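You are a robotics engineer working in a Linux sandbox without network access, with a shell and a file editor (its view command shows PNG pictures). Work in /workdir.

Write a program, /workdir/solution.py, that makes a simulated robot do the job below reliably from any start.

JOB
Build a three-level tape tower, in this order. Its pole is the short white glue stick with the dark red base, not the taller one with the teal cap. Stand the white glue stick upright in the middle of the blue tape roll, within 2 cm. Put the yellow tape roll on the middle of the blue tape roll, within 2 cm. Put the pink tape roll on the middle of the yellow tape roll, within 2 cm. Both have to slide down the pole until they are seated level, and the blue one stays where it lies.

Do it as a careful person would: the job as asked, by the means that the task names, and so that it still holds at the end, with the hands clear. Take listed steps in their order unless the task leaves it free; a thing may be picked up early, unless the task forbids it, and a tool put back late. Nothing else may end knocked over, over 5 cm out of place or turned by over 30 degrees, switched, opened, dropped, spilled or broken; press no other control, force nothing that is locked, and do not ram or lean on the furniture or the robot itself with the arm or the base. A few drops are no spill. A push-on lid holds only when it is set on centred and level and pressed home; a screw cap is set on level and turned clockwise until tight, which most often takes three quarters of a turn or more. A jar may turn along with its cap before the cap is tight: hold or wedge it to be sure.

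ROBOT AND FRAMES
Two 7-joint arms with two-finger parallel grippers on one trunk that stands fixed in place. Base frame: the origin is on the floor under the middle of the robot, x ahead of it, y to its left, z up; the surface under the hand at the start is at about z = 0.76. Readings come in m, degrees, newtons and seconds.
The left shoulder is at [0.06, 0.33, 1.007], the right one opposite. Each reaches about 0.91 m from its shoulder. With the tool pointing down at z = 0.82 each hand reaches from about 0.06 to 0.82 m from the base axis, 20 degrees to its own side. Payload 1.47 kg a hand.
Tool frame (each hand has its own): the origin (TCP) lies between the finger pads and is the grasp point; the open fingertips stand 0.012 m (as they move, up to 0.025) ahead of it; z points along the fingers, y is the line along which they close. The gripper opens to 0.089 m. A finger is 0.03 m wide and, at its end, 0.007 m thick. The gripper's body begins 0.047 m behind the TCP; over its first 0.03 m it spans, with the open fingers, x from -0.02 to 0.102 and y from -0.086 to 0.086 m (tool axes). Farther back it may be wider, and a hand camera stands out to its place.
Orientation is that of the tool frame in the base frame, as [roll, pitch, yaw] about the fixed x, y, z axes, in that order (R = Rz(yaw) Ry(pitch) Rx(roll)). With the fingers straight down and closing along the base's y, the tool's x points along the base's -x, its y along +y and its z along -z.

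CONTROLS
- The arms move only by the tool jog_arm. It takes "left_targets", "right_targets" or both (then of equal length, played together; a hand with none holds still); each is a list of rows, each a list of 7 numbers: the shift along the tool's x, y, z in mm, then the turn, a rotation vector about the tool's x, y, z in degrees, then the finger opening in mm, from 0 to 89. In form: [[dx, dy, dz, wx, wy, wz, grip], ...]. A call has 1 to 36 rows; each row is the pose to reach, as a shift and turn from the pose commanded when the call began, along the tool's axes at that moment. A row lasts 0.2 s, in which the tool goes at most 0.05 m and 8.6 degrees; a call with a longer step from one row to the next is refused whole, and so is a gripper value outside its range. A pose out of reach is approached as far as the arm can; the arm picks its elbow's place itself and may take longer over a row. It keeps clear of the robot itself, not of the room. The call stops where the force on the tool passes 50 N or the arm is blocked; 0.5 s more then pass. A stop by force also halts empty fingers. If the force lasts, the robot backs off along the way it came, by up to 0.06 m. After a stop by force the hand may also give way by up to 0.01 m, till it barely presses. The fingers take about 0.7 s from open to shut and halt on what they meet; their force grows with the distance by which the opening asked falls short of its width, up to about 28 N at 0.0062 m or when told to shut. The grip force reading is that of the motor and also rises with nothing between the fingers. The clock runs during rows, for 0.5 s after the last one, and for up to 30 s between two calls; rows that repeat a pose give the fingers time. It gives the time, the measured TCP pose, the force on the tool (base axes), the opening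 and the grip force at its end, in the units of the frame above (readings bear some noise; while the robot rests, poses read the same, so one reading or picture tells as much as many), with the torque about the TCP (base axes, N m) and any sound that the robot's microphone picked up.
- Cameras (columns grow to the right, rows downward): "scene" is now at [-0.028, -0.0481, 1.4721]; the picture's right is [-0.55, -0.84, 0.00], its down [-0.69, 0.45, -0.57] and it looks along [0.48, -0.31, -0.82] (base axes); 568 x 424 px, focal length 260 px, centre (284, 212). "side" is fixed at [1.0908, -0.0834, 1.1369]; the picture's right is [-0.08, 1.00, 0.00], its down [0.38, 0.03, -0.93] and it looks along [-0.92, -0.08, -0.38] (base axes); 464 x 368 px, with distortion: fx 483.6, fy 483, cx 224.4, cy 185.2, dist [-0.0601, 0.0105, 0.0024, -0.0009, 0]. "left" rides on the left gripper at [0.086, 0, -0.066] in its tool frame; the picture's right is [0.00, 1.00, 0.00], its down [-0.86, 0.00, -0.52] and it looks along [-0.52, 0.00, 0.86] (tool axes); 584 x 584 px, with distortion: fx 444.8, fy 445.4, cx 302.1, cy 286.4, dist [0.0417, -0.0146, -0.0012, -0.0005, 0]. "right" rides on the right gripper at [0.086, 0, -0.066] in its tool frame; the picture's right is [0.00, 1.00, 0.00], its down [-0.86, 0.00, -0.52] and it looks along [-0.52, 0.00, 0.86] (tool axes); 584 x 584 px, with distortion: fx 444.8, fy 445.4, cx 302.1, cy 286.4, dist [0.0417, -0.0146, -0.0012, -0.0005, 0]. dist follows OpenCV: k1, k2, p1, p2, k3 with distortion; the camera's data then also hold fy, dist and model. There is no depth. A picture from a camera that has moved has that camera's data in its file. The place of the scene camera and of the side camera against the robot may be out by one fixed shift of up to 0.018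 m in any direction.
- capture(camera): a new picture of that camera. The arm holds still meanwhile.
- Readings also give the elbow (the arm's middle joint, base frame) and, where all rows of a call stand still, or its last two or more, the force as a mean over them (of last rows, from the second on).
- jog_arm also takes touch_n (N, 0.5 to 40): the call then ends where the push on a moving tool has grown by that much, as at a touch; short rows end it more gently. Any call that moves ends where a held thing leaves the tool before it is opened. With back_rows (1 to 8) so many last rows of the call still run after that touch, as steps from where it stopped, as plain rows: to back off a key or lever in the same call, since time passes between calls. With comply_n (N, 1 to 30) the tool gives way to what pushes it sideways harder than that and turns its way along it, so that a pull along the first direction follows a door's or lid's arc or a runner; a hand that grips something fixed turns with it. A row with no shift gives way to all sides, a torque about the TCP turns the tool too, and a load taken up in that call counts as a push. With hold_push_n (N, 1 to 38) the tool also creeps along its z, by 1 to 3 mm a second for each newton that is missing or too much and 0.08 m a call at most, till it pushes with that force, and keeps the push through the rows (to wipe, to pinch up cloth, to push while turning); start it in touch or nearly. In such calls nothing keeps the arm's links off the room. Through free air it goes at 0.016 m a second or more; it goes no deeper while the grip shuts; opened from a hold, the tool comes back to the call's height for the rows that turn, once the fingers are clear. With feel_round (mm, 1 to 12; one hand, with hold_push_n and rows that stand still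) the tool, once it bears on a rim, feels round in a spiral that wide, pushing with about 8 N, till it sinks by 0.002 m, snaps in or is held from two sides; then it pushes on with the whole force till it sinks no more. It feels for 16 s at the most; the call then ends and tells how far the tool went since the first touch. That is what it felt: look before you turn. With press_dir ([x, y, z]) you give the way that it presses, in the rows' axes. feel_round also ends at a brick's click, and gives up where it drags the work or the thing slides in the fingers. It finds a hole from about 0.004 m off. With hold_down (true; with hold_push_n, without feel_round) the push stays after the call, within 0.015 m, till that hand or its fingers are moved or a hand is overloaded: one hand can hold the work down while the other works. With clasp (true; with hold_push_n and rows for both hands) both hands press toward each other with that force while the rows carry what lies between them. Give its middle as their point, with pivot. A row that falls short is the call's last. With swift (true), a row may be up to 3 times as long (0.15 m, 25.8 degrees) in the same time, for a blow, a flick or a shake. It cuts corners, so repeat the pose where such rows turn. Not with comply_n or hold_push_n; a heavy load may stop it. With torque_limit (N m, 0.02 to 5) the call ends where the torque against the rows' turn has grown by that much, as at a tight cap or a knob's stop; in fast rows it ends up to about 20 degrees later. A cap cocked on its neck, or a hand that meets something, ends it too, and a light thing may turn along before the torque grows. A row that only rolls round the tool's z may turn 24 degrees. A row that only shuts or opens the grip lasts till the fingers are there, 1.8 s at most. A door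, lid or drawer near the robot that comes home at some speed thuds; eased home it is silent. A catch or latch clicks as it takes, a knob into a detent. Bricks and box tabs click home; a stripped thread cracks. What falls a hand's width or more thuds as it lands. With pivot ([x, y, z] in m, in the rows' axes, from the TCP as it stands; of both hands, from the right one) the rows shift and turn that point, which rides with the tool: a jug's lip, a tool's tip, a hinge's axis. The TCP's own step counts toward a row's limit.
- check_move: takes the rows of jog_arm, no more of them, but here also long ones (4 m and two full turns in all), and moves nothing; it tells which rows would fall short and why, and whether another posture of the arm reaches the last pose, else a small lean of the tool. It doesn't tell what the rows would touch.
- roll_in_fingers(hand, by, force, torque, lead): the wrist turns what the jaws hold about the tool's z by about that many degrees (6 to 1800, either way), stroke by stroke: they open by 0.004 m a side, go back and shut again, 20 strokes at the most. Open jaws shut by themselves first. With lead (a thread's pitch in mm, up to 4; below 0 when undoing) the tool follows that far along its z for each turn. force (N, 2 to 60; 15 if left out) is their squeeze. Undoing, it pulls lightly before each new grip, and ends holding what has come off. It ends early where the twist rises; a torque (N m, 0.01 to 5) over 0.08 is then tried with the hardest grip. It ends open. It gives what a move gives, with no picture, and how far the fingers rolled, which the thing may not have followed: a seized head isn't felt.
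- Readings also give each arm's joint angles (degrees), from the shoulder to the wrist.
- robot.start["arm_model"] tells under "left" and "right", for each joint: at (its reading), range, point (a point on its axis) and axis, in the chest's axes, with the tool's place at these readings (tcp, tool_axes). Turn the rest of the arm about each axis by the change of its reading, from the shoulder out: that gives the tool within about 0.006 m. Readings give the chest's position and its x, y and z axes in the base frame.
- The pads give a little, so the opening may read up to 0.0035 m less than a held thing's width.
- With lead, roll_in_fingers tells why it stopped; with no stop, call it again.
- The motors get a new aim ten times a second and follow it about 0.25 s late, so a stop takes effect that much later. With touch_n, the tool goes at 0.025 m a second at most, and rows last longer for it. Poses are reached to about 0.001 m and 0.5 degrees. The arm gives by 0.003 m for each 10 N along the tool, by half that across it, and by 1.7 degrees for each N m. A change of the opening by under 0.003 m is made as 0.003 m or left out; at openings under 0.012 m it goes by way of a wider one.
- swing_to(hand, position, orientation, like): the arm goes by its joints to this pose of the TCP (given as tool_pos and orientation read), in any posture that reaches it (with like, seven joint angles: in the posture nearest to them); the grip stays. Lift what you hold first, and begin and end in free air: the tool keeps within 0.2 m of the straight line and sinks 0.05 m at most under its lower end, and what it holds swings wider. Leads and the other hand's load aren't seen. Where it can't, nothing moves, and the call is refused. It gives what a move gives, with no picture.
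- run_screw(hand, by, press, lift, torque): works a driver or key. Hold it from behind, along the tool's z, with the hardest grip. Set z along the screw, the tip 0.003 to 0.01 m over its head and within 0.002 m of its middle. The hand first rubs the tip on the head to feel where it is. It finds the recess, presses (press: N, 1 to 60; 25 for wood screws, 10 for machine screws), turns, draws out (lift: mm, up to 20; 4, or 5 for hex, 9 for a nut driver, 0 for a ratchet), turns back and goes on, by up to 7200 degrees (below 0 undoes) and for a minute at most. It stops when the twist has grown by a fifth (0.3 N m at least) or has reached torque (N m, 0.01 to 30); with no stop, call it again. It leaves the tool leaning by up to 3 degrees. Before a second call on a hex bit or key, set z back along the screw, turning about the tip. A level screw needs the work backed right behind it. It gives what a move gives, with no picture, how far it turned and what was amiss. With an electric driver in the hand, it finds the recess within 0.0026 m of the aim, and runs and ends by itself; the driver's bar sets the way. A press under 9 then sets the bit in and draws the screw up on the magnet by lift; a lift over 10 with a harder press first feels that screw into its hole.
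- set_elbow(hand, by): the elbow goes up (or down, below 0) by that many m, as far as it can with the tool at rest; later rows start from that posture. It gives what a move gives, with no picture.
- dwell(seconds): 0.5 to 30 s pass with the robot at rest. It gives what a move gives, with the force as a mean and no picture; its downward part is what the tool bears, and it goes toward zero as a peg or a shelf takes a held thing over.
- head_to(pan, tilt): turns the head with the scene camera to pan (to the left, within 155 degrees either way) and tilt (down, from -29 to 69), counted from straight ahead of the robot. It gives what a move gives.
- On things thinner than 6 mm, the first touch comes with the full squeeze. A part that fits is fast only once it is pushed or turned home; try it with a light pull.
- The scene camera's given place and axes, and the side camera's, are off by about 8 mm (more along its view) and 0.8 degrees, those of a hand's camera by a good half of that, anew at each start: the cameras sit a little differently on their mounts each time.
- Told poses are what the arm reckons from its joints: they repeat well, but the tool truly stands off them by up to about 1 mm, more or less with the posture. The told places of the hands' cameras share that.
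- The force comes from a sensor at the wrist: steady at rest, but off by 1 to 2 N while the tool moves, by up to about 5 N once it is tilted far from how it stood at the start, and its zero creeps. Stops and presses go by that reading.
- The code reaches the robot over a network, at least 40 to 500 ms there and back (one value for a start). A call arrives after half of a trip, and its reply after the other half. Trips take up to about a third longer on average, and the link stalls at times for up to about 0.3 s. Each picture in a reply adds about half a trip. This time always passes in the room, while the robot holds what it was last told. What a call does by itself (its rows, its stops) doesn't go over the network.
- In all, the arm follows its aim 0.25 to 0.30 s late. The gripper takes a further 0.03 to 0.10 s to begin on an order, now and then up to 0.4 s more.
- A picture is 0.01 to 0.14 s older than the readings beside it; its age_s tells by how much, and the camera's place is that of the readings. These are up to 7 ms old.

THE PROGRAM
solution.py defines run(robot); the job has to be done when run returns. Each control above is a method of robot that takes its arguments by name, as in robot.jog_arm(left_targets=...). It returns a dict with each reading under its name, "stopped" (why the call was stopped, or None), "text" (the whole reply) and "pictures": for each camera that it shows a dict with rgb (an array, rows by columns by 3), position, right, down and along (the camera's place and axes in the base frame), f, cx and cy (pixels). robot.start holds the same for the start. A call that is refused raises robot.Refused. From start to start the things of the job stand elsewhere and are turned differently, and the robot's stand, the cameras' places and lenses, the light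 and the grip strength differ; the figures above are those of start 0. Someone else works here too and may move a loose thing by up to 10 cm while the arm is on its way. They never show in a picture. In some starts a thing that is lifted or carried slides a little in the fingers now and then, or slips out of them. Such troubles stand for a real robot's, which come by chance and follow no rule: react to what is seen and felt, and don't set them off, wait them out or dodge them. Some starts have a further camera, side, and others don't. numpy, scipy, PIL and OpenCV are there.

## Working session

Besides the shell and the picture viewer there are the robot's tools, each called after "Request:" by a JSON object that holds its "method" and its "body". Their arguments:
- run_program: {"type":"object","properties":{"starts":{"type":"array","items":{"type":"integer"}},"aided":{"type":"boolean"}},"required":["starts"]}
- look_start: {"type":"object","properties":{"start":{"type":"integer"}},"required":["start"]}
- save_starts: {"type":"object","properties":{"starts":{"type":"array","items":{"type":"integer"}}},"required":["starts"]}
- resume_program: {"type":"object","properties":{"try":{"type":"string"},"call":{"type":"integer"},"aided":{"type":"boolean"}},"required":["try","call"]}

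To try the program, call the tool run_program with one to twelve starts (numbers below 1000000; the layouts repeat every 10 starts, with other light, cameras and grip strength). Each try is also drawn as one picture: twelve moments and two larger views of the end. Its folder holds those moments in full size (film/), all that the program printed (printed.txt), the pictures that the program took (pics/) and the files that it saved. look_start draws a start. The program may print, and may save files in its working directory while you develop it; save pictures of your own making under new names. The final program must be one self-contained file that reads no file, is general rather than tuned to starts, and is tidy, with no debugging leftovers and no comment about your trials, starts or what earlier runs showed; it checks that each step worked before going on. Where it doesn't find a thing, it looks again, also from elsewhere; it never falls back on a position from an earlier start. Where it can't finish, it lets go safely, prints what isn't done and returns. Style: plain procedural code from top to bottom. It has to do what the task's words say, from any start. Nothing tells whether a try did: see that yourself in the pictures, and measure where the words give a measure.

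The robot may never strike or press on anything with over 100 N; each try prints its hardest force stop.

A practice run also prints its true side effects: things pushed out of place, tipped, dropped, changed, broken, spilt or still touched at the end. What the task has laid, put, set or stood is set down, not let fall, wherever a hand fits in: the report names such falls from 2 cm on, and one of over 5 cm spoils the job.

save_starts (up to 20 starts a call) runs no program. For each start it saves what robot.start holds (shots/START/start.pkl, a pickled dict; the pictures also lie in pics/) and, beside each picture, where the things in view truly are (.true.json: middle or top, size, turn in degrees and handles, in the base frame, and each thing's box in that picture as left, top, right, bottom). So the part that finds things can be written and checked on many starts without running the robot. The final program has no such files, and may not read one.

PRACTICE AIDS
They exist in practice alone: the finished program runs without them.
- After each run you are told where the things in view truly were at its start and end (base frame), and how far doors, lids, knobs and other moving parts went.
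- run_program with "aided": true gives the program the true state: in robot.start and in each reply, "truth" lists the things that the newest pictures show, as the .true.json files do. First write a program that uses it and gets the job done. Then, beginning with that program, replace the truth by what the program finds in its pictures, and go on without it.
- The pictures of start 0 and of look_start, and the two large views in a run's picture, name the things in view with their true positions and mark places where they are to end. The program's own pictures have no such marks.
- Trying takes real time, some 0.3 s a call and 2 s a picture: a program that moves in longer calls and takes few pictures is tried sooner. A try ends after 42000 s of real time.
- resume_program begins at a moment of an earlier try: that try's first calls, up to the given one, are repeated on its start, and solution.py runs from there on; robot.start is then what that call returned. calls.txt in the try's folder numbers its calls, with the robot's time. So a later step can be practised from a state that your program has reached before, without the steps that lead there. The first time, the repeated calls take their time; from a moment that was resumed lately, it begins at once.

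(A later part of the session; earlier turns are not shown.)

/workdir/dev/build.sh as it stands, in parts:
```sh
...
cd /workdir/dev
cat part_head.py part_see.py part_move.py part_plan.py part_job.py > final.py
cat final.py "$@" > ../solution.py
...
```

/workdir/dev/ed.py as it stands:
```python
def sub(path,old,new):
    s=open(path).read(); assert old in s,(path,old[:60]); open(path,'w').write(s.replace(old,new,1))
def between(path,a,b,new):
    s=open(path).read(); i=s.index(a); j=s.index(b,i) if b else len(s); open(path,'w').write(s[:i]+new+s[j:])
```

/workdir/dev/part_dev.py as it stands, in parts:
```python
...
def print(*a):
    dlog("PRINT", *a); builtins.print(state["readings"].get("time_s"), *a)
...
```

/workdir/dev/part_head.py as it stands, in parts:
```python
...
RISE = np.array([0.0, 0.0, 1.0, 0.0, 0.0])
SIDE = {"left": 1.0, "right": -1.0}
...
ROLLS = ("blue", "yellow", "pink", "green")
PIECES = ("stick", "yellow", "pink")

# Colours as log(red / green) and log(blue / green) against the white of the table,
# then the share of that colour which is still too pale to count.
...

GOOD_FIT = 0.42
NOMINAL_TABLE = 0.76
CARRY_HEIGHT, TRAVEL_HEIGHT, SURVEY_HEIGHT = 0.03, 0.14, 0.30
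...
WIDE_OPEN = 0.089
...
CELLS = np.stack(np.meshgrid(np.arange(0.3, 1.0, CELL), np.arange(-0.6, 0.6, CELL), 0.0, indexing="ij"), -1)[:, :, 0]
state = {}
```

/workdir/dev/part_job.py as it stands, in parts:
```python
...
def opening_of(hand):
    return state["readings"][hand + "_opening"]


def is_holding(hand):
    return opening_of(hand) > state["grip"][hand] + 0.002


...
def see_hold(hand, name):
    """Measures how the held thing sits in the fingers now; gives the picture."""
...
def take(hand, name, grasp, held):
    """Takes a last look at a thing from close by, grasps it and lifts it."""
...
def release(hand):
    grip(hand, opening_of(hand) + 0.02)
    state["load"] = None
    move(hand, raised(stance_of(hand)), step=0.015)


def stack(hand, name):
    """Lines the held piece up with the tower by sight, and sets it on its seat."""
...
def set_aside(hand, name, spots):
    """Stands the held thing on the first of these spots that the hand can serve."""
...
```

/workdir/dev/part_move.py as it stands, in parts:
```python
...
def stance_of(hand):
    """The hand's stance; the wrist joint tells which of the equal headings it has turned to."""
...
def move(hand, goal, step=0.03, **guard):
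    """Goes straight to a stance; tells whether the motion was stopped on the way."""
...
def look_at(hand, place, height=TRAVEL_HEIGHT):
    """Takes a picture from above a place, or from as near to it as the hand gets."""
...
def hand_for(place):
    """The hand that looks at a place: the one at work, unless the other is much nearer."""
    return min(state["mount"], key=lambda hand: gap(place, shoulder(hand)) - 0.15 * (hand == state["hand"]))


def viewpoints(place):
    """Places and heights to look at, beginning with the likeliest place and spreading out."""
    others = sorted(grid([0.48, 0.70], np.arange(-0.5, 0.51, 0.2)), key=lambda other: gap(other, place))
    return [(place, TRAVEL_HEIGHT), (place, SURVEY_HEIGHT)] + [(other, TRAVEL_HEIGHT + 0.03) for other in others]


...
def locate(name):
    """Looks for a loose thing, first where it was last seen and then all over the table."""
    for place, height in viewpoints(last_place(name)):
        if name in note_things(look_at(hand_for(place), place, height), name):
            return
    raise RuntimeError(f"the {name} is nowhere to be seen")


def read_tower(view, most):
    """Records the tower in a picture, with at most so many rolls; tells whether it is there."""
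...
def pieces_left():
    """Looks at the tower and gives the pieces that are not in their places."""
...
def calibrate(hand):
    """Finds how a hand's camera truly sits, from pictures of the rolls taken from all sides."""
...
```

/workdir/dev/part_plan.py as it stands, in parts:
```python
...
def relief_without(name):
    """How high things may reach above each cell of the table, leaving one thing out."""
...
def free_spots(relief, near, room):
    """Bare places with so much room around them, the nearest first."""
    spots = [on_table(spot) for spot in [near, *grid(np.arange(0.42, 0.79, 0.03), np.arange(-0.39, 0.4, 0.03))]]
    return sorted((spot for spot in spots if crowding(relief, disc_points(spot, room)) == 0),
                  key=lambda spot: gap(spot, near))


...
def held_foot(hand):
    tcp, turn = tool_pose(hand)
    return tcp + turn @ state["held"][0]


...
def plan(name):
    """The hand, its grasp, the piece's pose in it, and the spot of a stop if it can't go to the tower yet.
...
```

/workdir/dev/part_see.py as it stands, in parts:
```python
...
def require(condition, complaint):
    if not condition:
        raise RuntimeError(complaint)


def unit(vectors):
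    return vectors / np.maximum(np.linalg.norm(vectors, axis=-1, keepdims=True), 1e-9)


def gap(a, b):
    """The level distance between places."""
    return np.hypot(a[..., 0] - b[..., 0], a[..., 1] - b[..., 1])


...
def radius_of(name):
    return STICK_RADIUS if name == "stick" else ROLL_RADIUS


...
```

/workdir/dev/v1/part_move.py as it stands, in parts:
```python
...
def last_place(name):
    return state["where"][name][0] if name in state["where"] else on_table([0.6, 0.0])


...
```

```bash
cd /workdir/dev && cat part_move.py part_plan.py
```

```text
# ---------------------------------------------------------------- moving

def tool_pose(hand):
    readings = state["readings"]
    turn = Rotation.from_euler("xyz", readings[hand + "_orientation"], degrees=True)
    return np.array(readings[hand + "_tool_pos"]), turn.as_matrix()


def shoulder(hand):
    return np.array([0.06, 0.33 * SIDE[hand], 1.007])


def azimuth(hand, place):
    """The direction of a place as seen from a hand's shoulder."""
    return np.degrees(np.arctan2(place[1] - shoulder(hand)[1], place[0] - shoulder(hand)[0]))


def frame(heading, tilt):
    """The tool's axes, as columns."""
    outward, lean = bearing(heading), np.radians(tilt)
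    return np.column_stack([outward * np.cos(lean) + UP * np.sin(lean), bearing(heading - 90),
                            outward * np.sin(lean) - UP * np.cos(lean)])


def stance_of(hand):
    """The hand's stance; the wrist joint tells which of the equal headings it has turned to."""
    tcp, turn = tool_pose(hand)
    heading = np.degrees(np.arctan2(turn[0, 1], -turn[1, 1]))
    wrist = SIDE[hand] * state["readings"][hand + "_joint angles"][6] + azimuth(hand, tcp)
    return np.array([*tcp, heading + 360 * round((wrist - heading) / 360),
                     np.degrees(np.arctan2(turn[2, 0], -turn[2, 2]))])


def jog(hand, rows, **guard):
    rows = [[*map(float, row), 1000 * state["grip"][hand]] for row in rows]
    state["readings"].update(state["robot"].jog_arm(**{hand + "_targets": rows}, **guard))
    return state["readings"]["stopped"]


def grip(hand, opening):
    state["grip"][hand] = min(opening, WIDE_OPEN)
    jog(hand, np.zeros((2, 6)))


def move(hand, goal, step=0.03, **guard):
    """Goes straight to a stance; tells whether the motion was stopped on the way."""
    for _ in range(6):
        here, (tcp, turn) = stance_of(hand), tool_pose(hand)
        way = goal - here
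        count = int(np.ceil(max(1, np.linalg.norm(way[:3]) / step, np.hypot(*way[3:]) / 7.5)))
        most = 20 if abs(way[3]) > 150 else 34
        stances = [here + way * k / count for k in range(1, min(count, most) + 1)]
        rows = [[*1000 * (stance[:3] - tcp) @ turn,
                 *Rotation.from_matrix(turn.T @ frame(*stance[3:])).as_rotvec(degrees=True)] for stance in stances]
        if jog(hand, rows + rows[-1:], **guard):
            return True
        if count <= most:
            break
    return False


def confirm(hand, goal):
    """Makes sure that the hand is in a stance; one that it missed is shunned from then on."""
    miss = stance_of(hand) - goal
    if np.linalg.norm(miss[:3]) > 0.004 or np.hypot(*miss[3:]) > 3:
        state["shunned"].append((hand, goal))
        raise RuntimeError(f"the {hand} hand did not get to where it was sent")


def reach(hand, goal, **options):
    move(hand, goal, **options)
    confirm(hand, goal)


def raised(stance):
    """The stance, lifted if need be to where an empty hand clears the things on the table."""
    return stance + max(0.0, state["table"] + TRAVEL_HEIGHT - stance[2]) * RISE


def fly(hand, goal):
    """Goes up, then across to a stance at travel height or more."""
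    for stance in (raised(stance_of(hand)), raised(goal)):
        miss = stance - stance_of(hand)
        if np.linalg.norm(miss[:3]) > 0.003 or np.hypot(*miss[3:]) > 2:
            require(not move(hand, stance), f"the {hand} hand was stopped on its way")


def park(hand):
    place = on_table([0.40, 0.46 * SIDE[hand]], 0.24)
    fly(hand, np.array([*place, azimuth(hand, place), 0.0]))


def travel(hand, goal):
    """Brings an empty hand over the table, after the other one has made room."""
    park("left" if hand == "right" else "right")
    state["grip"][hand] = WIDE_OPEN
    state["hand"] = hand
    fly(hand, goal)


# ---------------------------------------------------------------- looking

def look(hand):
    view = make_view(state["robot"].capture(camera=hand)["pictures"][hand], hand)
    if hand in state["mount"]:
        carve(view)
    return view


def look_at(hand, place, height=TRAVEL_HEIGHT):
    """Takes a picture from above a place, or from as near to it as the hand gets."""
    heading = azimuth(hand, place)
    distance = np.clip(gap(place, shoulder(hand)) - 0.015, 0.36, 0.72)
    tilt = np.interp(distance, [0.40, 0.55], [12, 25])
    travel(hand, np.array([*on_table(shoulder(hand) + distance * bearing(heading), height), heading, tilt]))
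    return look(hand)


def hand_for(place):
    """The hand that looks at a place: the one at work, unless the other is much nearer."""
    return min(state["mount"], key=lambda hand: gap(place, shoulder(hand)) - 0.15 * (hand == state["hand"]))


def viewpoints(place):
    """Places and heights to look at, beginning with the likeliest place and spreading out."""
    others = sorted(grid([0.48, 0.70], np.arange(-0.5, 0.51, 0.2)), key=lambda other: gap(other, place))
    return [(place, TRAVEL_HEIGHT), (place, SURVEY_HEIGHT)] + [(other, TRAVEL_HEIGHT + 0.03) for other in others]


def note_things(view, wanted=None):
    """Records the poses of the loose things in a picture; gives their names."""
    seen = []
    for name in ("stick", *ROLLS):
        pose = None if name in state["built"] else find_thing(view, name, name == wanted)
        if pose is not None:
            state["where"][name] = pose
            seen.append(name)
    return seen


def locate(name):
    """Looks for a loose thing, first where it was last seen and then all over the table."""
    for place, height in viewpoints(last_place(name)):
        if name in note_things(look_at(hand_for(place), place, height), name):
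            return
    raise RuntimeError(f"the {name} is nowhere to be seen")


def read_tower(view, most):
    """Records the tower in a picture, with at most so many rolls; tells whether it is there."""
    for level in reversed(range(most)):
        roll, mark = fit_flat_roll(view, ROLLS[level], level)
        if mark < GOOD_FIT:
            continue
        pole = find_pole(view, roll[0])
        if level == 0 or pole is not None or gap(roll[0], last_place("blue")) < 0.014:
            for below in range(level + 1):
                state["where"][ROLLS[below]] = (on_table(roll[0], below * ROLL_HEIGHT), UP)
            state["built"] = list(ROLLS[:level + 1])
            if pole is not None:
                state["where"]["stick"] = pole
                state["built"].append("stick")
            return True
    return False


def pieces_left():
    """Looks at the tower and gives the pieces that are not in their places."""
    for place, height in viewpoints(last_place("blue")):
        if read_tower(look_at(hand_for(place), place, height), 3):
            found = last_place("blue")
            if gap(found, place) < 0.03 and height == TRAVEL_HEIGHT or read_tower(look_at(hand_for(found), found), 3):
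                return [name for name in PIECES if name not in state["built"]]
    raise RuntimeError("the blue roll is nowhere to be seen")


# ---------------------------------------------------------------- the cameras' mounts

def sightings(view):
    """For each roll in plain sight: where the middle of its top lies in the camera's frame."""
    found = []
    for name in set(note_things(view)) - {"stick"}:
        foot = state["where"][name][0]
        along = foot + np.outer(np.linspace(-0.012, 0.012, 9), unit(foot + ROLL_HEIGHT * UP - view["eye"]))
        (foot, _), mark = fit_upright(lambda *poses: roll_score(view, name, *poses), along, 0.001, 0.001)
        if mark > 0.6:
            found.append((view["told"], name, view["axes"] @ (foot + ROLL_HEIGHT * UP - view["eye"])))
    return found


def solve_mount(sights):
    """The mount's error and the table's height that make the sightings agree; and the worst misfit."""
    names = sorted({name for _, name, _ in sights})

    def misfits(values):
        out = [values[:3] / 0.005, values[3:6] / 0.01, [(values[6] - state["table"]) / 0.0015]]
        for told, name, local in sights:
            eye, axes = corrected(told, values[:6])
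            place = values[7:].reshape(-1, 2)[names.index(name)]
            miss = axes @ (np.array([*place, values[6] + ROLL_HEIGHT]) - eye) - local
            depth = miss @ unit(local)
            out += [(miss - depth * unit(local)) / 0.0003, [depth / (0.015 * np.linalg.norm(local))]]
        return np.concatenate(out)

    first = np.concatenate([np.zeros(6), [state["table"]], *[last_place(name)[:2] for name in names]])
    result = least_squares(misfits, first, x_scale=0.001, loss="soft_l1")
    return result.x[:6], result.x[6], np.abs(result.fun[7:]).max()


def calibrate(hand):
    """Finds how a hand's camera truly sits, from pictures of the rolls taken from all sides."""
    for x, y in ((0.6, 0.17), (0.6, 0.0), (0.6, 0.34), (0.48, 0.1)):
        views = [look_at(hand, np.array([x, y * SIDE[hand]]), SURVEY_HEIGHT)]
        sights = sightings(views[0])
        if not sights:
            continue
        anchor = min((name for _, name, _ in sights), key=lambda name: abs(gap(last_place(name), shoulder(hand)) - 0.5))
        for twist, tilt, height, back in ((-100, 0, 0.14, 0), (-40, 0, 0.21, 0.04), (0, 20, 0.14, 0.01), (80, 0, 0.14, 0)):
            heading = azimuth(hand, last_place(anchor))
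            distance = min(gap(last_place(anchor), shoulder(hand)) - back, 0.64)
            travel(hand, np.array([*on_table(shoulder(hand) + distance * bearing(heading), height), heading + twist, tilt]))
            views.append(look(hand))
            sights += sightings(views[-1])
        mount, table, worst = solve_mount(sights)
        if worst < 4 and sum(name == anchor for _, name, _ in sights) == len(views):
            state["mount"][hand], state["table"] = mount, table
            for view in views:
                view["eye"], view["axes"] = corrected(view["told"], mount)
                carve(view)
            return


# ---------------------------------------------------------------- room on the table

def carve(view):
    """Lowers the relief wherever the camera sees bare table through the air above it."""
    for height in np.arange(0.0, 0.1, 0.01):
        free = sample(view, "bare", CELLS + (state["table"] + height) * UP) > 0.5
        state["relief"][free] = np.minimum(state["relief"][free], height)


def relief_without(name):
    """How high things may reach above each cell of the table, leaving one thing out."""
    seen, known = state["relief"].copy(), np.zeros(CELLS.shape[:2])
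    for other, (foot, axis) in state["where"].items():
        distance = np.min([gap(CELLS, foot + along * axis) for along in np.linspace(0, height_of(other), 5)], axis=0)
        seen[distance < radius_of(other) + 0.012] = 0.0
        if other != name:
            top = foot[2] + height_of(other) * max(axis[2], 0) + radius_of(other) * np.hypot(*axis[:2])
            known = np.maximum(known, (top - state["table"]) * (distance < radius_of(other) + CELL))
    return np.maximum(seen, known)


def crowding(relief, points):
    """The share of these points that may touch something."""
    cells = np.clip(np.round((points - CELLS[0, 0])[:, :2] / CELL).astype(int), 0, np.array(relief.shape) - 1)
    heights = relief[cells[:, 0], cells[:, 1]]
    return np.mean((heights > 0) & (points[:, 2] < state["table"] + heights + 0.005))


def hand_points(stance, opening):
    """Points all over the fingers, their links, the camera's underside and the back of the hand."""
    x, side, depth, z = grid(np.linspace(-0.018, 0.018, 4), [-1, 1], [0, 0.5, 1], np.linspace(-0.047, 0.024, 6)).T
    y = side * (opening / 2 + depth * np.interp(z, [-0.047, 0.024], [0.05, 0.012]))
    body = grid(np.linspace(-0.02, 0.105, 10), np.linspace(-0.035, 0.035, 5), [-0.047])
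    back = grid([-0.04], np.linspace(-0.04, 0.04, 5), np.linspace(-0.16, -0.07, 5))
    return stance[:3] + np.vstack([np.column_stack([x, y, z]), body, back]) @ frame(*stance[3:]).T


def disc_points(middle, radius):
    points = grid(np.linspace(-1, 1, 9), np.linspace(-1, 1, 9), [0.0])
    return middle + radius * points[np.linalg.norm(points, axis=1) < 1.01]


def free_spots(relief, near, room):
    """Bare places with so much room around them, the nearest first."""
    spots = [on_table(spot) for spot in [near, *grid(np.arange(0.42, 0.79, 0.03), np.arange(-0.39, 0.4, 0.03))]]
    return sorted((spot for spot in spots if crowding(relief, disc_points(spot, room)) == 0),
                  key=lambda spot: gap(spot, near))


# ---------------------------------------------------------------- choosing stances

def stretch(hand, stance):
    """How far the arm has to stretch, from the shoulder to the wrist."""
    fingers = frame(*stance[3:])[:, 2]
    wrist = stance[:3] - 0.247 * fingers - shoulder(hand)
    return np.hypot(np.linalg.norm(wrist - (wrist @ fingers) * fingers) - 0.076, wrist @ fingers)


def awkwardness(hand, name, stance, relief):
    """How much speaks against working in a stance: reach, twist, tilt and things in the way."""
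    spans = [stretch(hand, stance), stretch(hand, raised(stance))]
    twist = abs(stance[3] - azimuth(hand, stance))
    if min(spans) < 0.25 or max(spans) > 0.625 or twist > 150 or not -35 < stance[4] < 68:
        return np.inf
    misses = sum(other == hand and gap(missed, stance) < 0.05 and abs(missed[3] - stance[3]) < 30
                 for other, missed in state["shunned"])
    return (10 * crowding(relief, hand_points(stance, 2 * radius_of(name) + 0.024)) + misses + twist / 300
            + abs(stance[4] - 5) / 100 + 10 * max(0.0, max(spans) - 0.58) + 2 * max(0.0, -SIDE[hand] * stance[1]))


def grasp_stance(name, heading, tilt):
    """The stance in which the pads hold a thing as deep as the table allows."""
    foot, axis = state["where"][name]
    fingers = frame(heading, tilt)[:, 2]
    pads, length = (0.046, 0.0254) if name == "stick" else (ROLL_HEIGHT / 2, 0.0238)
    tips = foot + pads * axis + 0.012 * fingers
    tips[2] = max(tips[2], state["table"] + 0.002 + 0.015 * abs(np.sin(np.radians(tilt))))
    return np.array([*tips - length * fingers, heading, tilt])


def in_hand(pose, stance):
    """A thing's pose in the frame of a tool whose fingers have centred it."""
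    turn = frame(*stance[3:])
    return (pose[0] - stance[:3]) @ turn * [1, 0, 1], unit(pose[1] @ turn * [1, 0, 1])


def held_foot(hand):
    tcp, turn = tool_pose(hand)
    return tcp + turn @ state["held"][0]


def holding_stance(held, foot, heading):
    """The stance in which a held thing is upright with its underside at a place."""
    tilt = np.degrees(np.arctan2(held[1][0], -held[1][2]))
    return np.array([*foot - frame(heading, tilt) @ held[0], heading, tilt])


def best_heading(hand, name, held, foot, relief):
    """The cost and the heading of the best way to set a held thing down at a place."""
    options = []
    for heading in azimuth(hand, foot) + np.arange(-140, 141, 20):
        cost = awkwardness(hand, name, holding_stance(held, foot, heading), relief)
        if np.isfinite(cost):
            before = on_table(foot - STANDOFF * bearing(heading), 0.04)
            detour = gap(before, last_place(name)) - gap(foot, last_place(name))
            cost += crowding(relief, disc_points(before, 0.02)) + 6 * (detour + STANDOFF)
        options.append((cost, heading))
    return min(options)


def seat_of(name):
    """Where a piece's underside belongs on the tower."""
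    if name == "stick":
        return on_table(last_place("blue"))
    return on_table(last_place("stick"), ROLLS.index(name) * ROLL_HEIGHT)


def grasps_for(name, relief):
    """All ways to take a thing, as cost, hand and stance, the best first."""
    foot, axis = state["where"][name]
    lean = np.degrees(np.arctan2(axis[1], axis[0]))
    grasps = []
    for hand in state["mount"]:
        outward = azimuth(hand, foot)
        if axis[2] > 0.99:
            attitudes = grid(outward + np.arange(-140, 141, 20), [0, 10, 20, 30])
        else:
            attitudes = grid(outward + (lean - outward + np.array([0, 180])) % 360 - 180, np.arange(-30, 61, 10))
        for heading, tilt in attitudes:
            grasp = grasp_stance(name, heading, tilt)
            grasps.append((awkwardness(hand, name, grasp, relief) + 0.1 * (hand != state["hand"]), hand, grasp))
    return sorted(grasps, key=lambda option: option[0])


def plan(name):
    """The hand, its grasp, the piece's pose in it, and the spot of a stop if it can't go to the tower yet.

    A piece that no one hand can bring to the tower is passed on by way of the table. A tipped one
    is first stood up, and brought nearer as it lies if even that is out of reach.
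    """
    relief = relief_without(name)
    pose, grasps = state["where"][name], grasps_for(name, relief)
    if pose[1][2] > 0.99:
        aims = [(pose, None)] + [(pose, spot) for spot in free_spots(relief, last_place("blue"), 0.06)]
    else:
        aims = [(pose, spot) for spot in free_spots(relief, middle_of(name), 0.06)[:20]]
        aims += [((on_table(middle_of(name)), UP), spot) for spot in free_spots(relief, on_table([0.45, pose[0][1]]), 0.07)]
    for base, spot in aims:
        least, best = np.inf, None
        for cost, hand, grasp in grasps:
            held = in_hand(base, grasp)
            if cost < least:
                cost += best_heading(hand, name, held, seat_of(name) if spot is None else spot, relief)[0]
            if cost < least:
                least, best = cost, (hand, grasp, held, spot)
        if best:
            return best
    raise RuntimeError(f"the {name} is out of reach")


def route(hand, name, relief, end, heading):
    """Stances at table level along which to carry a thing, bowed so as to pass beside others."""
    start, here = held_foot(hand), stance_of(hand)
    turn = holding_stance(state["held"], end, heading)[3:] - here[3:]
    legs = int(np.ceil(max(1, gap(start, end) / 0.04, np.hypot(*turn) / 45)))
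    shares = np.linspace(0, 1, 2 * legs + 1)
    routes = []
    for bow in (0.0, 0.1, -0.1, 0.2, -0.2, 0.35, -0.35, 0.5, -0.5):
        feet = [on_table(start + share * (end - start) + bow * np.sin(np.pi * share) * np.cross(end - start, UP))
                for share in shares]
        stances = np.array([holding_stance(state["held"], foot, here[3] + share * turn[0])
                            for foot, share in zip(feet, shares)])
        stances[:, 4] = here[4] + shares * turn[1]
        beneath = np.array([disc_points(foot, radius_of(name) + 0.01) for foot in feet])
        trouble = crowding(relief, np.vstack(beneath)) + (max(stretch(hand, stance) for stance in stances) > 0.63)
        routes.append((trouble, stances, beneath))
    return min(routes, key=lambda option: option[0])[1:]
```

```bash
cd /workdir/dev && cat part_job.py; echo ------; cat part_dev.py part_fault.py mode.py; cat summ.py; cat ed.py
```

```text
# ---------------------------------------------------------------- handling

def opening_of(hand):
    return state["readings"][hand + "_opening"]


def is_holding(hand):
    return opening_of(hand) > state["grip"][hand] + 0.002


def feel_hold(hand, name):
    require(abs(opening_of(hand) - state["held_width"]) < 0.0015, f"the {name} has slipped in the fingers")


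def see_hold(hand, name):
    """Measures how the held thing sits in the fingers now; gives the picture."""
    feel_hold(hand, name)
    view = look(hand)
    held = find_held(view, name, tool_pose(hand), state["held"])
    require(held is not None, f"the {name} does not sit properly in the fingers")
    state["held"] = held
    return view


def take(hand, name, grasp, held):
    """Takes a last look at a thing from close by, grasps it and lifts it."""
    planned = state["where"][name]
    above = max(0.035, height_of(name) * planned[1][2] - 0.014) * RISE
    travel(hand, grasp)
    state["grip"][hand] = 2 * radius_of(name) + (0.03 if name == "stick" else 0.02)
    reach(hand, grasp + above, step=0.015)
    if name not in note_things(look(hand), name):
        state["shunned"].append((hand, grasp))
        raise RuntimeError(f"the {name} is not to be seen under the hand")
    require(gap(last_place(name), planned[0]) < 0.015 and state["where"][name][1] @ planned[1] > 0.96,
            f"the {name} is no longer where it was")
    grasp = grasp_stance(name, *grasp[3:])
    reach(hand, grasp + above)
    reach(hand, grasp, step=0.005, touch_n=4)
    state["load"], state["held"] = name, held
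    grip(hand, 2 * radius_of(name) - 0.009)
    state["held_width"] = opening_of(hand)
    require(-0.004 < opening_of(hand) - 2 * radius_of(name) < 0.003, f"the fingers did not close on the {name}")
    move_load(hand, name, grasp + CARRY_HEIGHT * RISE)


def move_load(hand, name, stance):
    move(hand, stance, step=0.015)
    state["where"][name] = (on_table(held_foot(hand)), UP)
    feel_hold(hand, name)
    confirm(hand, stance)


def carry(hand, name, foot, heading):
    """Brings the held thing upright to a place in short legs, no higher than the way demands."""
    relief = relief_without(name)
    stances, beneath = route(hand, name, relief, foot, heading)
    for first in range(0, len(stances) - 1, 2):
        leg = slice(first, first + 3)
        points = np.vstack([hand_points(stance, opening_of(hand)) for stance in stances[leg]] + list(beneath[leg]))
        height = CARRY_HEIGHT
        while height < 0.105 and crowding(relief, points + height * UP) > 0:
            height += 0.01
        climb = stances[first][2] + height - stance_of(hand)[2]
        if climb > 0.005:
            move_load(hand, name, stance_of(hand) + climb * RISE)
        move_load(hand, name, stances[first + 2] + height * RISE)
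    if foot[2] > held_foot(hand)[2] + 0.003:
        move_load(hand, name, holding_stance(state["held"], foot, heading))


def lower(hand, name, foot):
    """Lowers the held thing till it touches; gives how far above the expected place that was."""
    seated = holding_stance(state["held"], foot, stance_of(hand)[3])
    touched = (move(hand, seated + 0.006 * RISE, step=0.004, touch_n=2)
               or move(hand, seated - 0.008 * RISE, step=0.001, touch_n=2))
    feel_hold(hand, name)
    require(touched, f"the {name} found nothing to rest on")
    return stance_of(hand)[2] - seated[2]


def release(hand):
    grip(hand, opening_of(hand) + 0.02)
    state["load"] = None
    move(hand, raised(stance_of(hand)), step=0.015)


def stack(hand, name):
    """Lines the held piece up with the tower by sight, and sets it on its seat."""
    see_hold(hand, name)
    for _ in range(5):
        rolls = len(set(state["built"]) - {"stick"})
        clear = (rolls * ROLL_HEIGHT if name == "stick" else STICK_HEIGHT) + 0.015
        expected = seat_of(name)
        cost, heading = best_heading(hand, name, state["held"], expected, relief_without(name))
        require(np.isfinite(cost), f"the tower is out of reach with this hold on the {name}")
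        for back, higher in ((STANDOFF, 0.0), (0.11, 0.0), (0.08, 0.08)):
            carry(hand, name, on_table(expected - back * bearing(heading), clear + higher), heading)
            found = read_tower(see_hold(hand, name), rolls)
            if found:
                break
        require(found, "the tower is no longer where it was")
        require(name == "stick" or "stick" in state["built"], "the pole does not stand")
        require(name != "pink" or "yellow" in state["built"], "the yellow roll is not on the tower")
        if back > STANDOFF or gap(seat_of(name), expected) > 0.015:
            continue
        move_load(hand, name, holding_stance(state["held"], on_table(seat_of(name), clear), heading))
        see_hold(hand, name)
        over = holding_stance(state["held"], on_table(seat_of(name), clear), heading)
        move_load(hand, name, over)
        if lower(hand, name, seat_of(name)) < 0.006:
            release(hand)
            return
        move_load(hand, name, over)
    raise RuntimeError(f"the {name} does not go down to its seat")


def set_aside(hand, name, spots):
    """Stands the held thing on the first of these spots that the hand can serve."""
    relief = relief_without(name)
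    for spot in spots:
        cost, heading = best_heading(hand, name, state["held"], spot, relief)
        if np.isfinite(cost):
            upright = holding_stance(state["held"], spot, heading)[4] - stance_of(hand)[4]
            if gap(spot, held_foot(hand)) > 0.005 or abs(upright) > 5:
                carry(hand, name, spot, heading)
            lower(hand, name, spot)
            release(hand)
            return
    raise RuntimeError(f"there is no room to put the {name} down")


def empty_hand():
    """Sets down whatever the working hand still holds, opens it and lifts it clear."""
    hand, name = state["hand"], state["load"]
    if name and is_holding(hand):
        try:
            state["held_width"] = opening_of(hand)
            see_hold(hand, name)
            set_aside(hand, name, free_spots(relief_without(name), held_foot(hand), radius_of(name) + 0.012))
        except RuntimeError as complaint:
            print(complaint)
            if is_holding(hand):
                here = stance_of(hand)
                move(hand, here + (state["table"] + 0.034 - here[2]) * RISE, step=0.002, touch_n=2)
    if state["load"]:
        release(hand)


def transfer(name):
    locate(name)
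    hand, grasp, held, spot = plan(name)
    take(hand, name, grasp, held)
    if spot is None:
        stack(hand, name)
    else:
        set_aside(hand, name, [spot])


# ---------------------------------------------------------------- the job

def run(robot):
    state.update(robot=robot, readings=dict(robot.start), table=NOMINAL_TABLE, mount={}, where={}, built=[],
                 relief=np.full(CELLS.shape[:2], 0.1), shunned=[], hand="left", load=None,
                 grip={hand: WIDE_OPEN for hand in SIDE})
    left = list(PIECES)
    for _ in range(25):
        try:
            if not state["mount"]:
                for hand in SIDE:
                    calibrate(hand)
                require(state["mount"], "no tape roll is in plain sight")
            left = pieces_left()
            if not left:
                break
            transfer(left[0])
        except (RuntimeError, robot.Refused) as complaint:
            print(complaint)
            empty_hand()
    for hand in SIDE:
        park(hand)
    print("Not in place: " + ", ".join(left) if left else "The tower stands.")
------


# ================= development wrapper
import pickle, time, builtins, traceback
DEV = dict(log=[], truth={}, calls=0)
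def dlog(*a):
    with open("detail.txt", "a") as f:
        f.write(" ".join(str(b) for b in a) + "\n")
def print(*a):
    dlog("PRINT", *a); builtins.print(state["readings"].get("time_s"), *a)
def _short(t):
    return {"empty glue stick": "stick"}.get(t["name"], t["name"].replace(" washi tape", ""))
def _truth(r):
    for t in r.get("truth", []) or []:
        DEV["truth"][_short(t)] = t
class _Spy:
    def __init__(s, robot):
        s.r, s.start, s.Refused = robot, robot.start, robot.Refused
    def jog_arm(s, **k):
        r = s.r.jog_arm(**k); DEV["calls"] += 1; _truth(r)
        hand = [q for q in k if q.endswith("_targets")][0][:-8]
        t = r["text"]; snd = [l for l in t.split("\n") if any(w in l.lower() for w in ("sound", "thud", "heard", "microph"))]
        dlog(f"  #{DEV['calls']} {r['time_s']} {hand[0]} n{len(k[hand+'_targets'])} {np.round(r[hand+'_tool_pos'],4)} {np.round(r[hand+'_orientation']).astype(int)} j {np.round(r[hand+'_joint angles']).astype(int)} o {r[hand+'_opening']} F {r[hand+'_ft_force']} {(r['stopped'] or '')[:150]} {snd if snd else ''}")
        return r
    def capture(s, camera):
        r = s.r.capture(camera=camera); DEV["calls"] += 1; _truth(r)
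        tag = ">".join(f.name for f in traceback.extract_stack()[-6:-2] if f.name not in ("run", "_run", "<module>", "wrapped"))
        DEV["log"].append(dict(tag=tag, hand=camera, pic=r["pictures"][camera], pose=tool_pose(camera), truth=r.get("truth"), opening=opening_of(camera),
                               mount=state["mount"].get(camera), table=state["table"], load=state["load"], held=state.get("held"), call=DEV["calls"], built=list(state["built"])))
        dlog(f" #{DEV['calls']} pic {len(DEV['log'])-1} {tag}", [(_short(t), t["centre"], t.get("tilt")) for t in r.get("truth", []) or [] if _short(t) in ("stick", *ROLLS)])
        return r
    def __getattr__(s, n):
        return getattr(s.r, n)
def _fmt(x):
    if isinstance(x, np.ndarray): return np.round(x, 4).tolist() if x.size < 10 else "arr"
    if isinstance(x, dict): return "view"
    if isinstance(x, (tuple, list)): return [_fmt(y) for y in x[:6]]
    return round(x, 4) if isinstance(x, float) else x
def _trace(name):
    f = globals()[name]
    def wrapped(*a, **k):
        t = time.time(); r = f(*a, **k)
        dlog(f"* {name}", [_fmt(b) for b in a if isinstance(b, (str, int))], "->", _fmt(r), f"{time.time()-t:.1f}s")
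        if name in ("note_things", "read_tower"): dlog("    where", {n: _fmt(p[0]) + ([_fmt(p[1])] if p[1][2] < .999 else []) for n, p in state["where"].items()}, state["built"])
        return r
    globals()[name] = wrapped
for _n in ("note_things", "read_tower", "find_held", "plan", "solve_mount", "lower", "fit_tipped"):
    _trace(_n)
_run = run
def run(robot):
    try:
        _run(_Spy(robot))
    finally:
        pickle.dump(DEV["log"], open("log.pkl", "wb"))
        pickle.dump({k: v for k, v in state.items() if k in ("relief", "where", "mount", "table", "built")}, open("state.pkl", "wb"))


# ================= development: made-up mishaps to practise the recovery on
FAULT = dict(done=False)
def _rng():
    return np.random.default_rng(int(state["robot"].start["pictures"]["scene"]["rgb"].sum()))
_stack = stack
def stack(hand, name):
    if FAULT["done"] or name != ("stick" if MODE in ("lay", "lean") else "yellow"):
        return _stack(hand, name)
    FAULT["done"] = True
    r = _rng(); here = stance_of(hand)
    if MODE == "lay":
        move(hand, here + [-0.03, 0, 0.0, r.uniform(-90, 90), 0])
        here = stance_of(hand); move(hand, here + [0, 0, -0.012, 0, 38 if here[4] < 15 else -38])
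        grip(hand, 0.07); state["robot"].dwell(seconds=2)
        raise RuntimeError("made-up drop")
    global lower
    real = lower
    def fake(hand, name, foot):
        if MODE == "lean":
            h = stance_of(hand); s = holding_stance(state["held"], foot + 0.006 * UP, h[3]); move(hand, s, step=0.005)
            t = h[4] + (24 if h[4] < 15 else -24)
            move(hand, np.array([*(foot + 0.006 * UP - frame(h[3], t) @ state["held"][0]), h[3], t]), step=0.005)
        else:
            h = stance_of(hand); move(hand, h + [*(r.uniform(0.008, 0.035) * bearing(r.uniform(0, 360))), 0, 0])
        grip(hand, 0.07); state["robot"].dwell(seconds=2)
        raise RuntimeError("made-up drop")
    lower = fake
    try:
        _stack(hand, name)
    finally:
        lower = real
MODE = "lay"
import sys,glob,re,pickle,numpy as np
for d in sorted(sum([glob.glob(f'/workdir/runs/{a}*') for a in sys.argv[1:]],[]),key=lambda d:(d.split('_')[0],int(d.split('start')[-1]))):
    try: L=pickle.load(open(d+'/log.pkl','rb'))
    except Exception as e: print(d,e); continue
    T=open(d+'/detail.txt').read().split('\n')
    plans=[]
    for l in T:
        if l.startswith('* plan'):
            n=l.split("'")[1]; r=eval(l.split('->')[1].rsplit(' ',1)[0]); plans.append(f"{n[0]}:{r[0][0]} h{r[1][3]:.0f} t{r[1][4]:.0f}"+('' if r[-1] is None else '*'))
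    cal=[re.findall(r'float64\(([\d.]+)\)',l) for l in T if l.startswith('* solve_mount')]
    print(d.split('/')[-1],len(L),'pics',plans,'cal',[(c[0],c[1][:3]) for c in cal])
    last={}; 
    for i,e in enumerate(L):
        for t in e['truth'] or []:
            n={'empty glue stick':'stick'}.get(t['name'],t['name'].replace(' washi tape',''))
            if 'centre' not in t or t['centre'] is None: continue
            c=np.array(t['centre'])
            if e['load']==n:
                p,Q=e['pose']; h=(c-p)@Q
                if ('h',n) in last and (np.linalg.norm(h-last['h',n])>.0025 or t['tilt']>5): print('    slide',n,'pic',i,np.round((h-last['h',n])*1000,1),'tilt',t['tilt'])
                last['h',n]=h; last.pop(n,None)
            else:
                last.pop(('h',n),None)
                if n in last and np.linalg.norm(c-last[n])>.004: print('    moved',n,'pic',i,e['tag'],last[n],c,'tilt',t.get('tilt'))
                last[n]=c
    for l in T:
        if l.startswith('PRINT') and 'tower stands' not in l or 'False' in l and '* lower' in l: print('   ',l)
        if 'stopped' in l and 'changed by as much' not in l or 'thud' in l: print('   ',l[:260])
def sub(path,old,new):
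    s=open(path).read(); assert old in s,(path,old[:60]); open(path,'w').write(s.replace(old,new,1))
def between(path,a,b,new):
    s=open(path).read(); i=s.index(a); j=s.index(b,i) if b else len(s); open(path,'w').write(s[:i]+new+s[j:])
```

```bash
cd /workdir/dev && cp -r . /tmp/dev_v2_backup 2>/dev/null; mkdir -p v2 && cp part_*.py v2/ && python3 - <<'EOF'
from ed import sub, between
import re
# wording
sub('part_head.py','PIECES = ("stick", "yellow", "pink")\n','PIECES = ("stick", "yellow", "pink")\nTITLES = {"stick": "the glue stick", **{name: f"the {name} roll" for name in ROLLS}}\n')
for f in ('part_move.py','part_plan.py','part_job.py'):
    s=open(f).read(); s=s.replace('the {name}','{TITLES[name]}'); open(f,'w').write(s)
sub('part_head.py','''def unit(vectors):''','''def succeeds(step, *arguments):
    """Runs a step and tells whether it went through; its complaint, if any, is printed and kept."""
    try:
        step(*arguments)
    except (RuntimeError, state["robot"].Refused) as complaint:
        print("Setback:", complaint)
        state["complaints"].append(str(complaint))
        return False
    return True


def unit(vectors):''')
between('part_move.py','def pieces_left():','# ---------------------------------------------------------------- the cameras','''def missing_pieces():
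    return [name for name in PIECES if name not in state["built"]]


def inspect_tower():
    """Looks for the tower and records, from close above it, which pieces are in their places."""
    for place, height in viewpoints(last_place("blue")):
        if read_tower(look_at(hand_for(place), place, height), 3):
            found = last_place("blue")
            close = gap(found, place) < 0.03 and height == TRAVEL_HEIGHT
            if close or read_tower(look_at(hand_for(found), found), 3):
                return
    raise RuntimeError("the blue roll is nowhere to be seen")


''')
between('part_job.py','def empty_hand():',None,'''def put_down_nearby(hand, name):
    state["held_width"] = opening_of(hand)
    see_hold(hand, name)
    set_aside(hand, name, free_spots(relief_without(name), held_foot(hand), radius_of(name) + 0.012))


def empty_hand():
    """Sets down whatever the working hand still holds, opens it and lifts it clear."""
    hand, name = state["hand"], state["load"]
    if name and is_holding(hand) and not succeeds(put_down_nearby, hand, name) and is_holding(hand):
        here = stance_of(hand)
        move(hand, here + (state["table"] + 0.034 - here[2]) * RISE, step=0.002, touch_n=2)
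    if state["load"]:
        release(hand)


def transfer(name):
    """Fetches a piece and brings it to the tower, or one stop nearer to it."""
    locate(name)
    hand, grasp, held, spot = plan(name)
    take(hand, name, grasp, held)
    if spot is None:
        stack(hand, name)
    else:
        set_aside(hand, name, [spot])


# ---------------------------------------------------------------- the job

def next_step():
    """Checks the tower and moves the first piece that it lacks, if there is one."""
    for hand in SIDE:
        if hand not in state["mount"]:
            calibrate(hand)
    require(state["mount"], "no tape roll is in plain sight")
    inspect_tower()
    state["done"] = not missing_pieces()
    if not state["done"]:
        transfer(missing_pieces()[0])


def run(robot):
    state.update(robot=robot, readings=dict(robot.start), table=NOMINAL_TABLE, mount={}, where={}, built=[],
                 relief=np.full(CELLS.shape[:2], 0.1), shunned=[], complaints=[], done=False,
                 hand="left", load=None, grip={hand: WIDE_OPEN for hand in SIDE})
    for _ in range(MOST_STEPS):
        if not succeeds(next_step):
            succeeds(empty_hand)
        if state["done"] or state["complaints"][-MOST_REPEATS:] == MOST_REPEATS * state["complaints"][-1:] != []:
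            break
    if state["mount"] and not state["done"]:
        succeeds(inspect_tower)
    for hand in SIDE:
        succeeds(park, hand)
    missing = [TITLES[name] for name in missing_pieces()]
    print("Not in place: " + ", ".join(missing) if missing else "The tower stands.")
''')
EOF
grep -n "TITLES" part_*.py | head -30
```

```text
part_head.py:22:TITLES = {"stick": "the glue stick", **{name: f"the {name} roll" for name in ROLLS}}
part_job.py:12:    require(abs(opening_of(hand) - state["held_width"]) < 0.0015, f"{TITLES[name]} has slipped in the fingers")
part_job.py:20:    require(held is not None, f"{TITLES[name]} does not sit properly in the fingers")
part_job.py:34:        raise RuntimeError(f"{TITLES[name]} is not to be seen under the hand")
part_job.py:36:            f"{TITLES[name]} is no longer where it was")
part_job.py:43:    require(-0.004 < opening_of(hand) - 2 * radius_of(name) < 0.003, f"the fingers did not close on {TITLES[name]}")
part_job.py:78:    require(touched, f"{TITLES[name]} found nothing to rest on")
part_job.py:96:        require(np.isfinite(cost), f"the tower is out of reach with this hold on {TITLES[name]}")
part_job.py:115:    raise RuntimeError(f"{TITLES[name]} does not go down to its seat")
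part_job.py:130:    raise RuntimeError(f"there is no room to put {TITLES[name]} down")
part_move.py:146:    raise RuntimeError(f"{TITLES[name]} is nowhere to be seen")
part_plan.py:158:    raise RuntimeError(f"{TITLES[name]} is out of reach")Traceback (most recent call last):
  File "<stdin>", line 7, in <module>
  File "/workdir/dev/ed.py", line 2, in sub
    s=open(path).read(); assert old in s,(path,old[:60]); open(path,'w').write(s.replace(old,new,1))
                                ^^^^^^^^
AssertionError: ('part_head.py', 'def unit(vectors):')
```

```bash
cd /workdir/dev && grep -n "def unit\|def require\|def pieces_left\|^# ------\|^state\|^CELLS" part_head.py part_see.py part_move.py part_plan.py part_job.py
```

```text
part_head.py:35:CELLS = np.stack(np.meshgrid(np.arange(0.3, 1.0, CELL), np.arange(-0.6, 0.6, CELL), 0.0, indexing="ij"), -1)[:, :, 0]
part_head.py:37:state = {}
part_see.py:1:# ---------------------------------------------------------------- small helpers
part_see.py:3:def require(condition, complaint):
part_see.py:8:def unit(vectors):
part_see.py:46:# ---------------------------------------------------------------- pictures
part_see.py:124:# ---------------------------------------------------------------- fitting shapes
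part_move.py:1:# ---------------------------------------------------------------- moving
part_move.py:101:# ---------------------------------------------------------------- looking
part_move.py:167:def pieces_left():
part_move.py:177:# ---------------------------------------------------------------- the cameras' mounts
part_plan.py:1:# ---------------------------------------------------------------- room on the table
part_plan.py:50:# ---------------------------------------------------------------- choosing stances
part_job.py:1:# ---------------------------------------------------------------- handling
part_job.py:160:# ---------------------------------------------------------------- the job
```

```bash
cd /workdir/dev && python3 - <<'EOF'
from ed import sub, between
sub('part_head.py','GOOD_FIT = 0.42\n','MOST_STEPS, MOST_REPEATS = 25, 6\nGOOD_FIT = 0.42\n')
sub('part_see.py','''def unit(vectors):''','''def succeeds(step, *arguments):
    """Runs a step and tells whether it went through; its complaint, if any, is printed and kept."""
    try:
        step(*arguments)
    except (RuntimeError, state["robot"].Refused) as complaint:
        print("Setback:", complaint)
        state["complaints"].append(str(complaint))
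        return False
    return True


def unit(vectors):''')
between('part_move.py','def pieces_left():','# ---------------------------------------------------------------- the cameras','''def missing_pieces():
    return [name for name in PIECES if name not in state["built"]]


def inspect_tower():
    """Looks for the tower and records, from close above it, which pieces are in their places."""
    for place, height in viewpoints(last_place("blue")):
        if read_tower(look_at(hand_for(place), place, height), 3):
            found = last_place("blue")
            close = gap(found, place) < 0.03 and height == TRAVEL_HEIGHT
            if close or read_tower(look_at(hand_for(found), found), 3):
                return
    raise RuntimeError("the blue roll is nowhere to be seen")


''')
between('part_job.py','def empty_hand():',None,'''def put_down_nearby(hand, name):
    state["held_width"] = opening_of(hand)
    see_hold(hand, name)
    set_aside(hand, name, free_spots(relief_without(name), held_foot(hand), radius_of(name) + 0.012))


def empty_hand():
    """Sets down whatever the working hand still holds, opens it and lifts it clear."""
    hand, name = state["hand"], state["load"]
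    if name and is_holding(hand) and not succeeds(put_down_nearby, hand, name) and is_holding(hand):
        here = stance_of(hand)
        move(hand, here + (state["table"] + 0.034 - here[2]) * RISE, step=0.002, touch_n=2)
    if state["load"]:
        release(hand)


def transfer(name):
    """Fetches a piece and brings it to the tower, or one stop nearer to it."""
    locate(name)
    hand, grasp, held, spot = plan(name)
    take(hand, name, grasp, held)
    if spot is None:
        stack(hand, name)
    else:
        set_aside(hand, name, [spot])


# ---------------------------------------------------------------- the job

def next_step():
    """Checks the tower and moves the first piece that it lacks, if there is one."""
    for hand in SIDE:
        if hand not in state["mount"]:
            calibrate(hand)
    require(state["mount"], "no tape roll is in plain sight")
    inspect_tower()
    state["done"] = not missing_pieces()
    if not state["done"]:
        transfer(missing_pieces()[0])


def is_stuck():
    latest = state["complaints"][-MOST_REPEATS:]
    return len(latest) == MOST_REPEATS and len(set(latest)) == 1


def run(robot):
    state.update(robot=robot, readings=dict(robot.start), table=NOMINAL_TABLE, mount={}, where={}, built=[],
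                 relief=np.full(CELLS.shape[:2], 0.1), shunned=[], complaints=[], done=False,
                 hand="left", load=None, grip={hand: WIDE_OPEN for hand in SIDE})
    for _ in range(MOST_STEPS):
        if not succeeds(next_step):
            succeeds(empty_hand)
        if state["done"] or is_stuck():
            break
    if state["mount"] and not state["done"]:
        succeeds(inspect_tower)
    for hand in SIDE:
        succeeds(park, hand)
    missing = [TITLES[name] for name in missing_pieces()]
    print("Not in place: " + ", ".join(missing) if missing else "The tower stands.")
''')
EOF
echo 'MODE = "lay"' > mode.py; ./build.sh part_dev.py part_fault.py mode.py
```

```text
968 final.py
```

Request:
{"method": "run_program", "body": {"starts": [31,32,36], "aided": true}}

```text
start 31: the program ran to its end; ended at 242 s after 120 calls; force stops 0; side effects: empty glue stick tipped; picture: runs/010_start31/film.png
truly, at the start (base frame, m): empty glue stick middle [0.756, -0.033, 0.797], turned -68.0 degrees; white craft table top [0.95, 0.3, 0.76], turned -90.0 degrees; yellow washi tape middle [0.559, 0.258, 0.767], turned -112.0 degrees; blue washi tape middle [0.617, -0.078, 0.767], turned -90.0 degrees; pink washi tape middle [0.518, -0.038, 0.767], turned 125.0 degrees; green washi tape middle [0.67, 0.34, 0.767], turned -90.0 degrees
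truly, at the end (base frame, m): empty glue stick middle [0.57, 0.06, 0.77], turned 27.0 degrees; white craft table top [0.95, 0.3, 0.76], turned -90.0 degrees; yellow washi tape middle [0.559, 0.258, 0.767], turned -112.0 degrees; blue washi tape middle [0.617, -0.078, 0.767], turned -90.0 degrees; pink washi tape middle [0.518, -0.038, 0.767], turned 125.0 degrees; green washi tape middle [0.67, 0.34, 0.767], turned -90.0 degrees
73.0 Setback: made-up drop
133.3 Setback: the glue stick is not to be seen under the hand
148.5 Setback: the glue stick is not to be seen under the hand
171.7 Setback: the glue stick is not to be seen under the hand
192.2 Setback: the glue stick is not to be seen under the hand
207.5 Setback: the glue stick is not to be seen under the hand
230.5 Setback: the glue stick is not to be seen under the hand
241.5 Not in place: the glue stick, the yellow roll, the pink roll

start 32: the program ran to its end; ended at 275 s after 145 calls; force stops 0; side effects: none; picture: runs/010_start32/film.png
truly, at the start (base frame, m): empty glue stick middle [0.575, 0.0, 0.797], turned 17.0 degrees; white craft table top [0.9, 0.25, 0.76], turned -90.0 degrees; yellow washi tape middle [0.68, 0.194, 0.767], turned 91.0 degrees; blue washi tape middle [0.491, 0.173, 0.767], turned -90.0 degrees; pink washi tape middle [0.496, -0.029, 0.767], turned -177.0 degrees; green washi tape middle [0.62, 0.335, 0.767], turned -90.0 degrees; ink blending tool middle [0.77, -0.2, 0.797], turned -90.0 degrees; coral ink pad lid middle [0.762, -0.282, 0.773], turned -97.0 degrees
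truly, at the end (base frame, m): empty glue stick middle [0.491, 0.173, 0.797], turned -152.0 degrees; white craft table top [0.9, 0.25, 0.76], turned -90.0 degrees; yellow washi tape middle [0.492, 0.172, 0.782], turned 84.0 degrees; blue washi tape middle [0.491, 0.173, 0.767], turned -90.0 degrees; pink washi tape middle [0.492, 0.174, 0.797], turned -138.0 degrees; green washi tape middle [0.62, 0.335, 0.767], turned -90.0 degrees; heart print wing cutout middle [0.75, 0.481, 0.761], its own corners [[0.735, 0.502, 0.76], [0.726, 0.47, 0.761], [0.763, 0.447, 0.765], [0.777, 0.507, 0.76]], 100% lying open; teal ink pad lid middle [0.757, -0.381, 0.773], turned -85.0 degrees; black ink pad lid middle [0.766, -0.485, 0.773], turned -74.0 degrees; seven-leaf sprig cutout middle [0.759, 0.508, 0.762], its own corners [[0.732, 0.526, 0.763], [0.741, 0.499, 0.762], [0.777, 0.491, 0.762], [0.786, 0.513, 0.762]], 100% lying open; small lace butterfly middle [0.765, 0.49, 0.762], its own corners [[0.741, 0.51, 0.761], [0.741, 0.469, 0.762], [0.786, 0.461, 0.763], [0.791, 0.514, 0.761]], 100% lying open
82.8 Setback: made-up drop
274.9 The tower stands.

start 36: the program ran to its end; ended at 263 s after 154 calls; force stops 0; side effects: none; picture: runs/010_start36/film.png
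truly, at the start (base frame, m): empty glue stick middle [0.683, 0.156, 0.797], turned -119.0 degrees; white craft table top [0.85, 0.35, 0.76], turned -90.0 degrees; yellow washi tape middle [0.614, 0.336, 0.767], turned -16.0 degrees; blue washi tape middle [0.418, 0.124, 0.767], turned -90.0 degrees; pink washi tape middle [0.592, -0.092, 0.767], turned 33.0 degrees; green washi tape middle [0.57, 0.223, 0.767], turned -90.0 degrees; jar lid middle [0.785, 0.473, 0.809], turned -78.0 degrees; texture paste jar middle [0.785, 0.473, 0.786], turned -78.0 degrees; heart print wing cutout middle [0.7, 0.581, 0.761], its own corners [[0.685, 0.602, 0.76], [0.676, 0.57, 0.761], [0.713, 0.547, 0.765], [0.727, 0.607, 0.76]], 100% lying open; ink blending tool middle [0.72, -0.1, 0.797], turned -90.0 degrees; small lace butterfly middle [0.715, 0.59, 0.762], its own corners [[0.691, 0.61, 0.761], [0.691, 0.57, 0.762], [0.736, 0.561, 0.763], [0.741, 0.615, 0.761]], 100% lying open; seven-leaf sprig cutout middle [0.709, 0.608, 0.762], its own corners [[0.682, 0.626, 0.763], [0.691, 0.6, 0.762], [0.727, 0.591, 0.762], [0.736, 0.613, 0.762]], 100% lying open; coral ink pad lid middle [0.712, -0.182, 0.773], turned -97.0 degrees
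truly, at the end (base frame, m): empty glue stick middle [0.419, 0.124, 0.797], turned -158.0 degrees; white craft table top [0.85, 0.35, 0.76], turned -90.0 degrees; yellow washi tape middle [0.42, 0.124, 0.782], turned -46.0 degrees; blue washi tape middle [0.418, 0.124, 0.767], turned -90.0 degrees; pink washi tape middle [0.419, 0.124, 0.797], turned 161.0 degrees; green washi tape middle [0.57, 0.223, 0.767], turned -90.0 degrees; black ink pad lid middle [0.716, -0.385, 0.773], turned -74.0 degrees; black ink pad middle [0.716, -0.385, 0.767], turned -74.0 degrees; heart print wing cutout middle [0.7, 0.581, 0.761], its own corners [[0.685, 0.602, 0.76], [0.676, 0.57, 0.761], [0.713, 0.547, 0.765], [0.727, 0.607, 0.76]], 100% lying open; small lace butterfly middle [0.715, 0.59, 0.762], its own corners [[0.691, 0.61, 0.761], [0.691, 0.57, 0.762], [0.736, 0.561, 0.763], [0.741, 0.615, 0.761]], 100% lying open; teal ink pad lid middle [0.707, -0.281, 0.773], turned -85.0 degrees; teal ink pad middle [0.707, -0.281, 0.767], turned -85.0 degrees; jar lid middle [0.785, 0.473, 0.809], turned -78.0 degrees; spotted lace butterfly middle [0.746, 0.602, 0.763], its own corners [[0.724, 0.622, 0.763], [0.724, 0.582, 0.763], [0.765, 0.564, 0.763], [0.765, 0.64, 0.763]], 100% lying open; texture paste jar middle [0.785, 0.473, 0.786], turned -78.0 degrees
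73.1 Setback: made-up drop
262.8 The tower stands.
```

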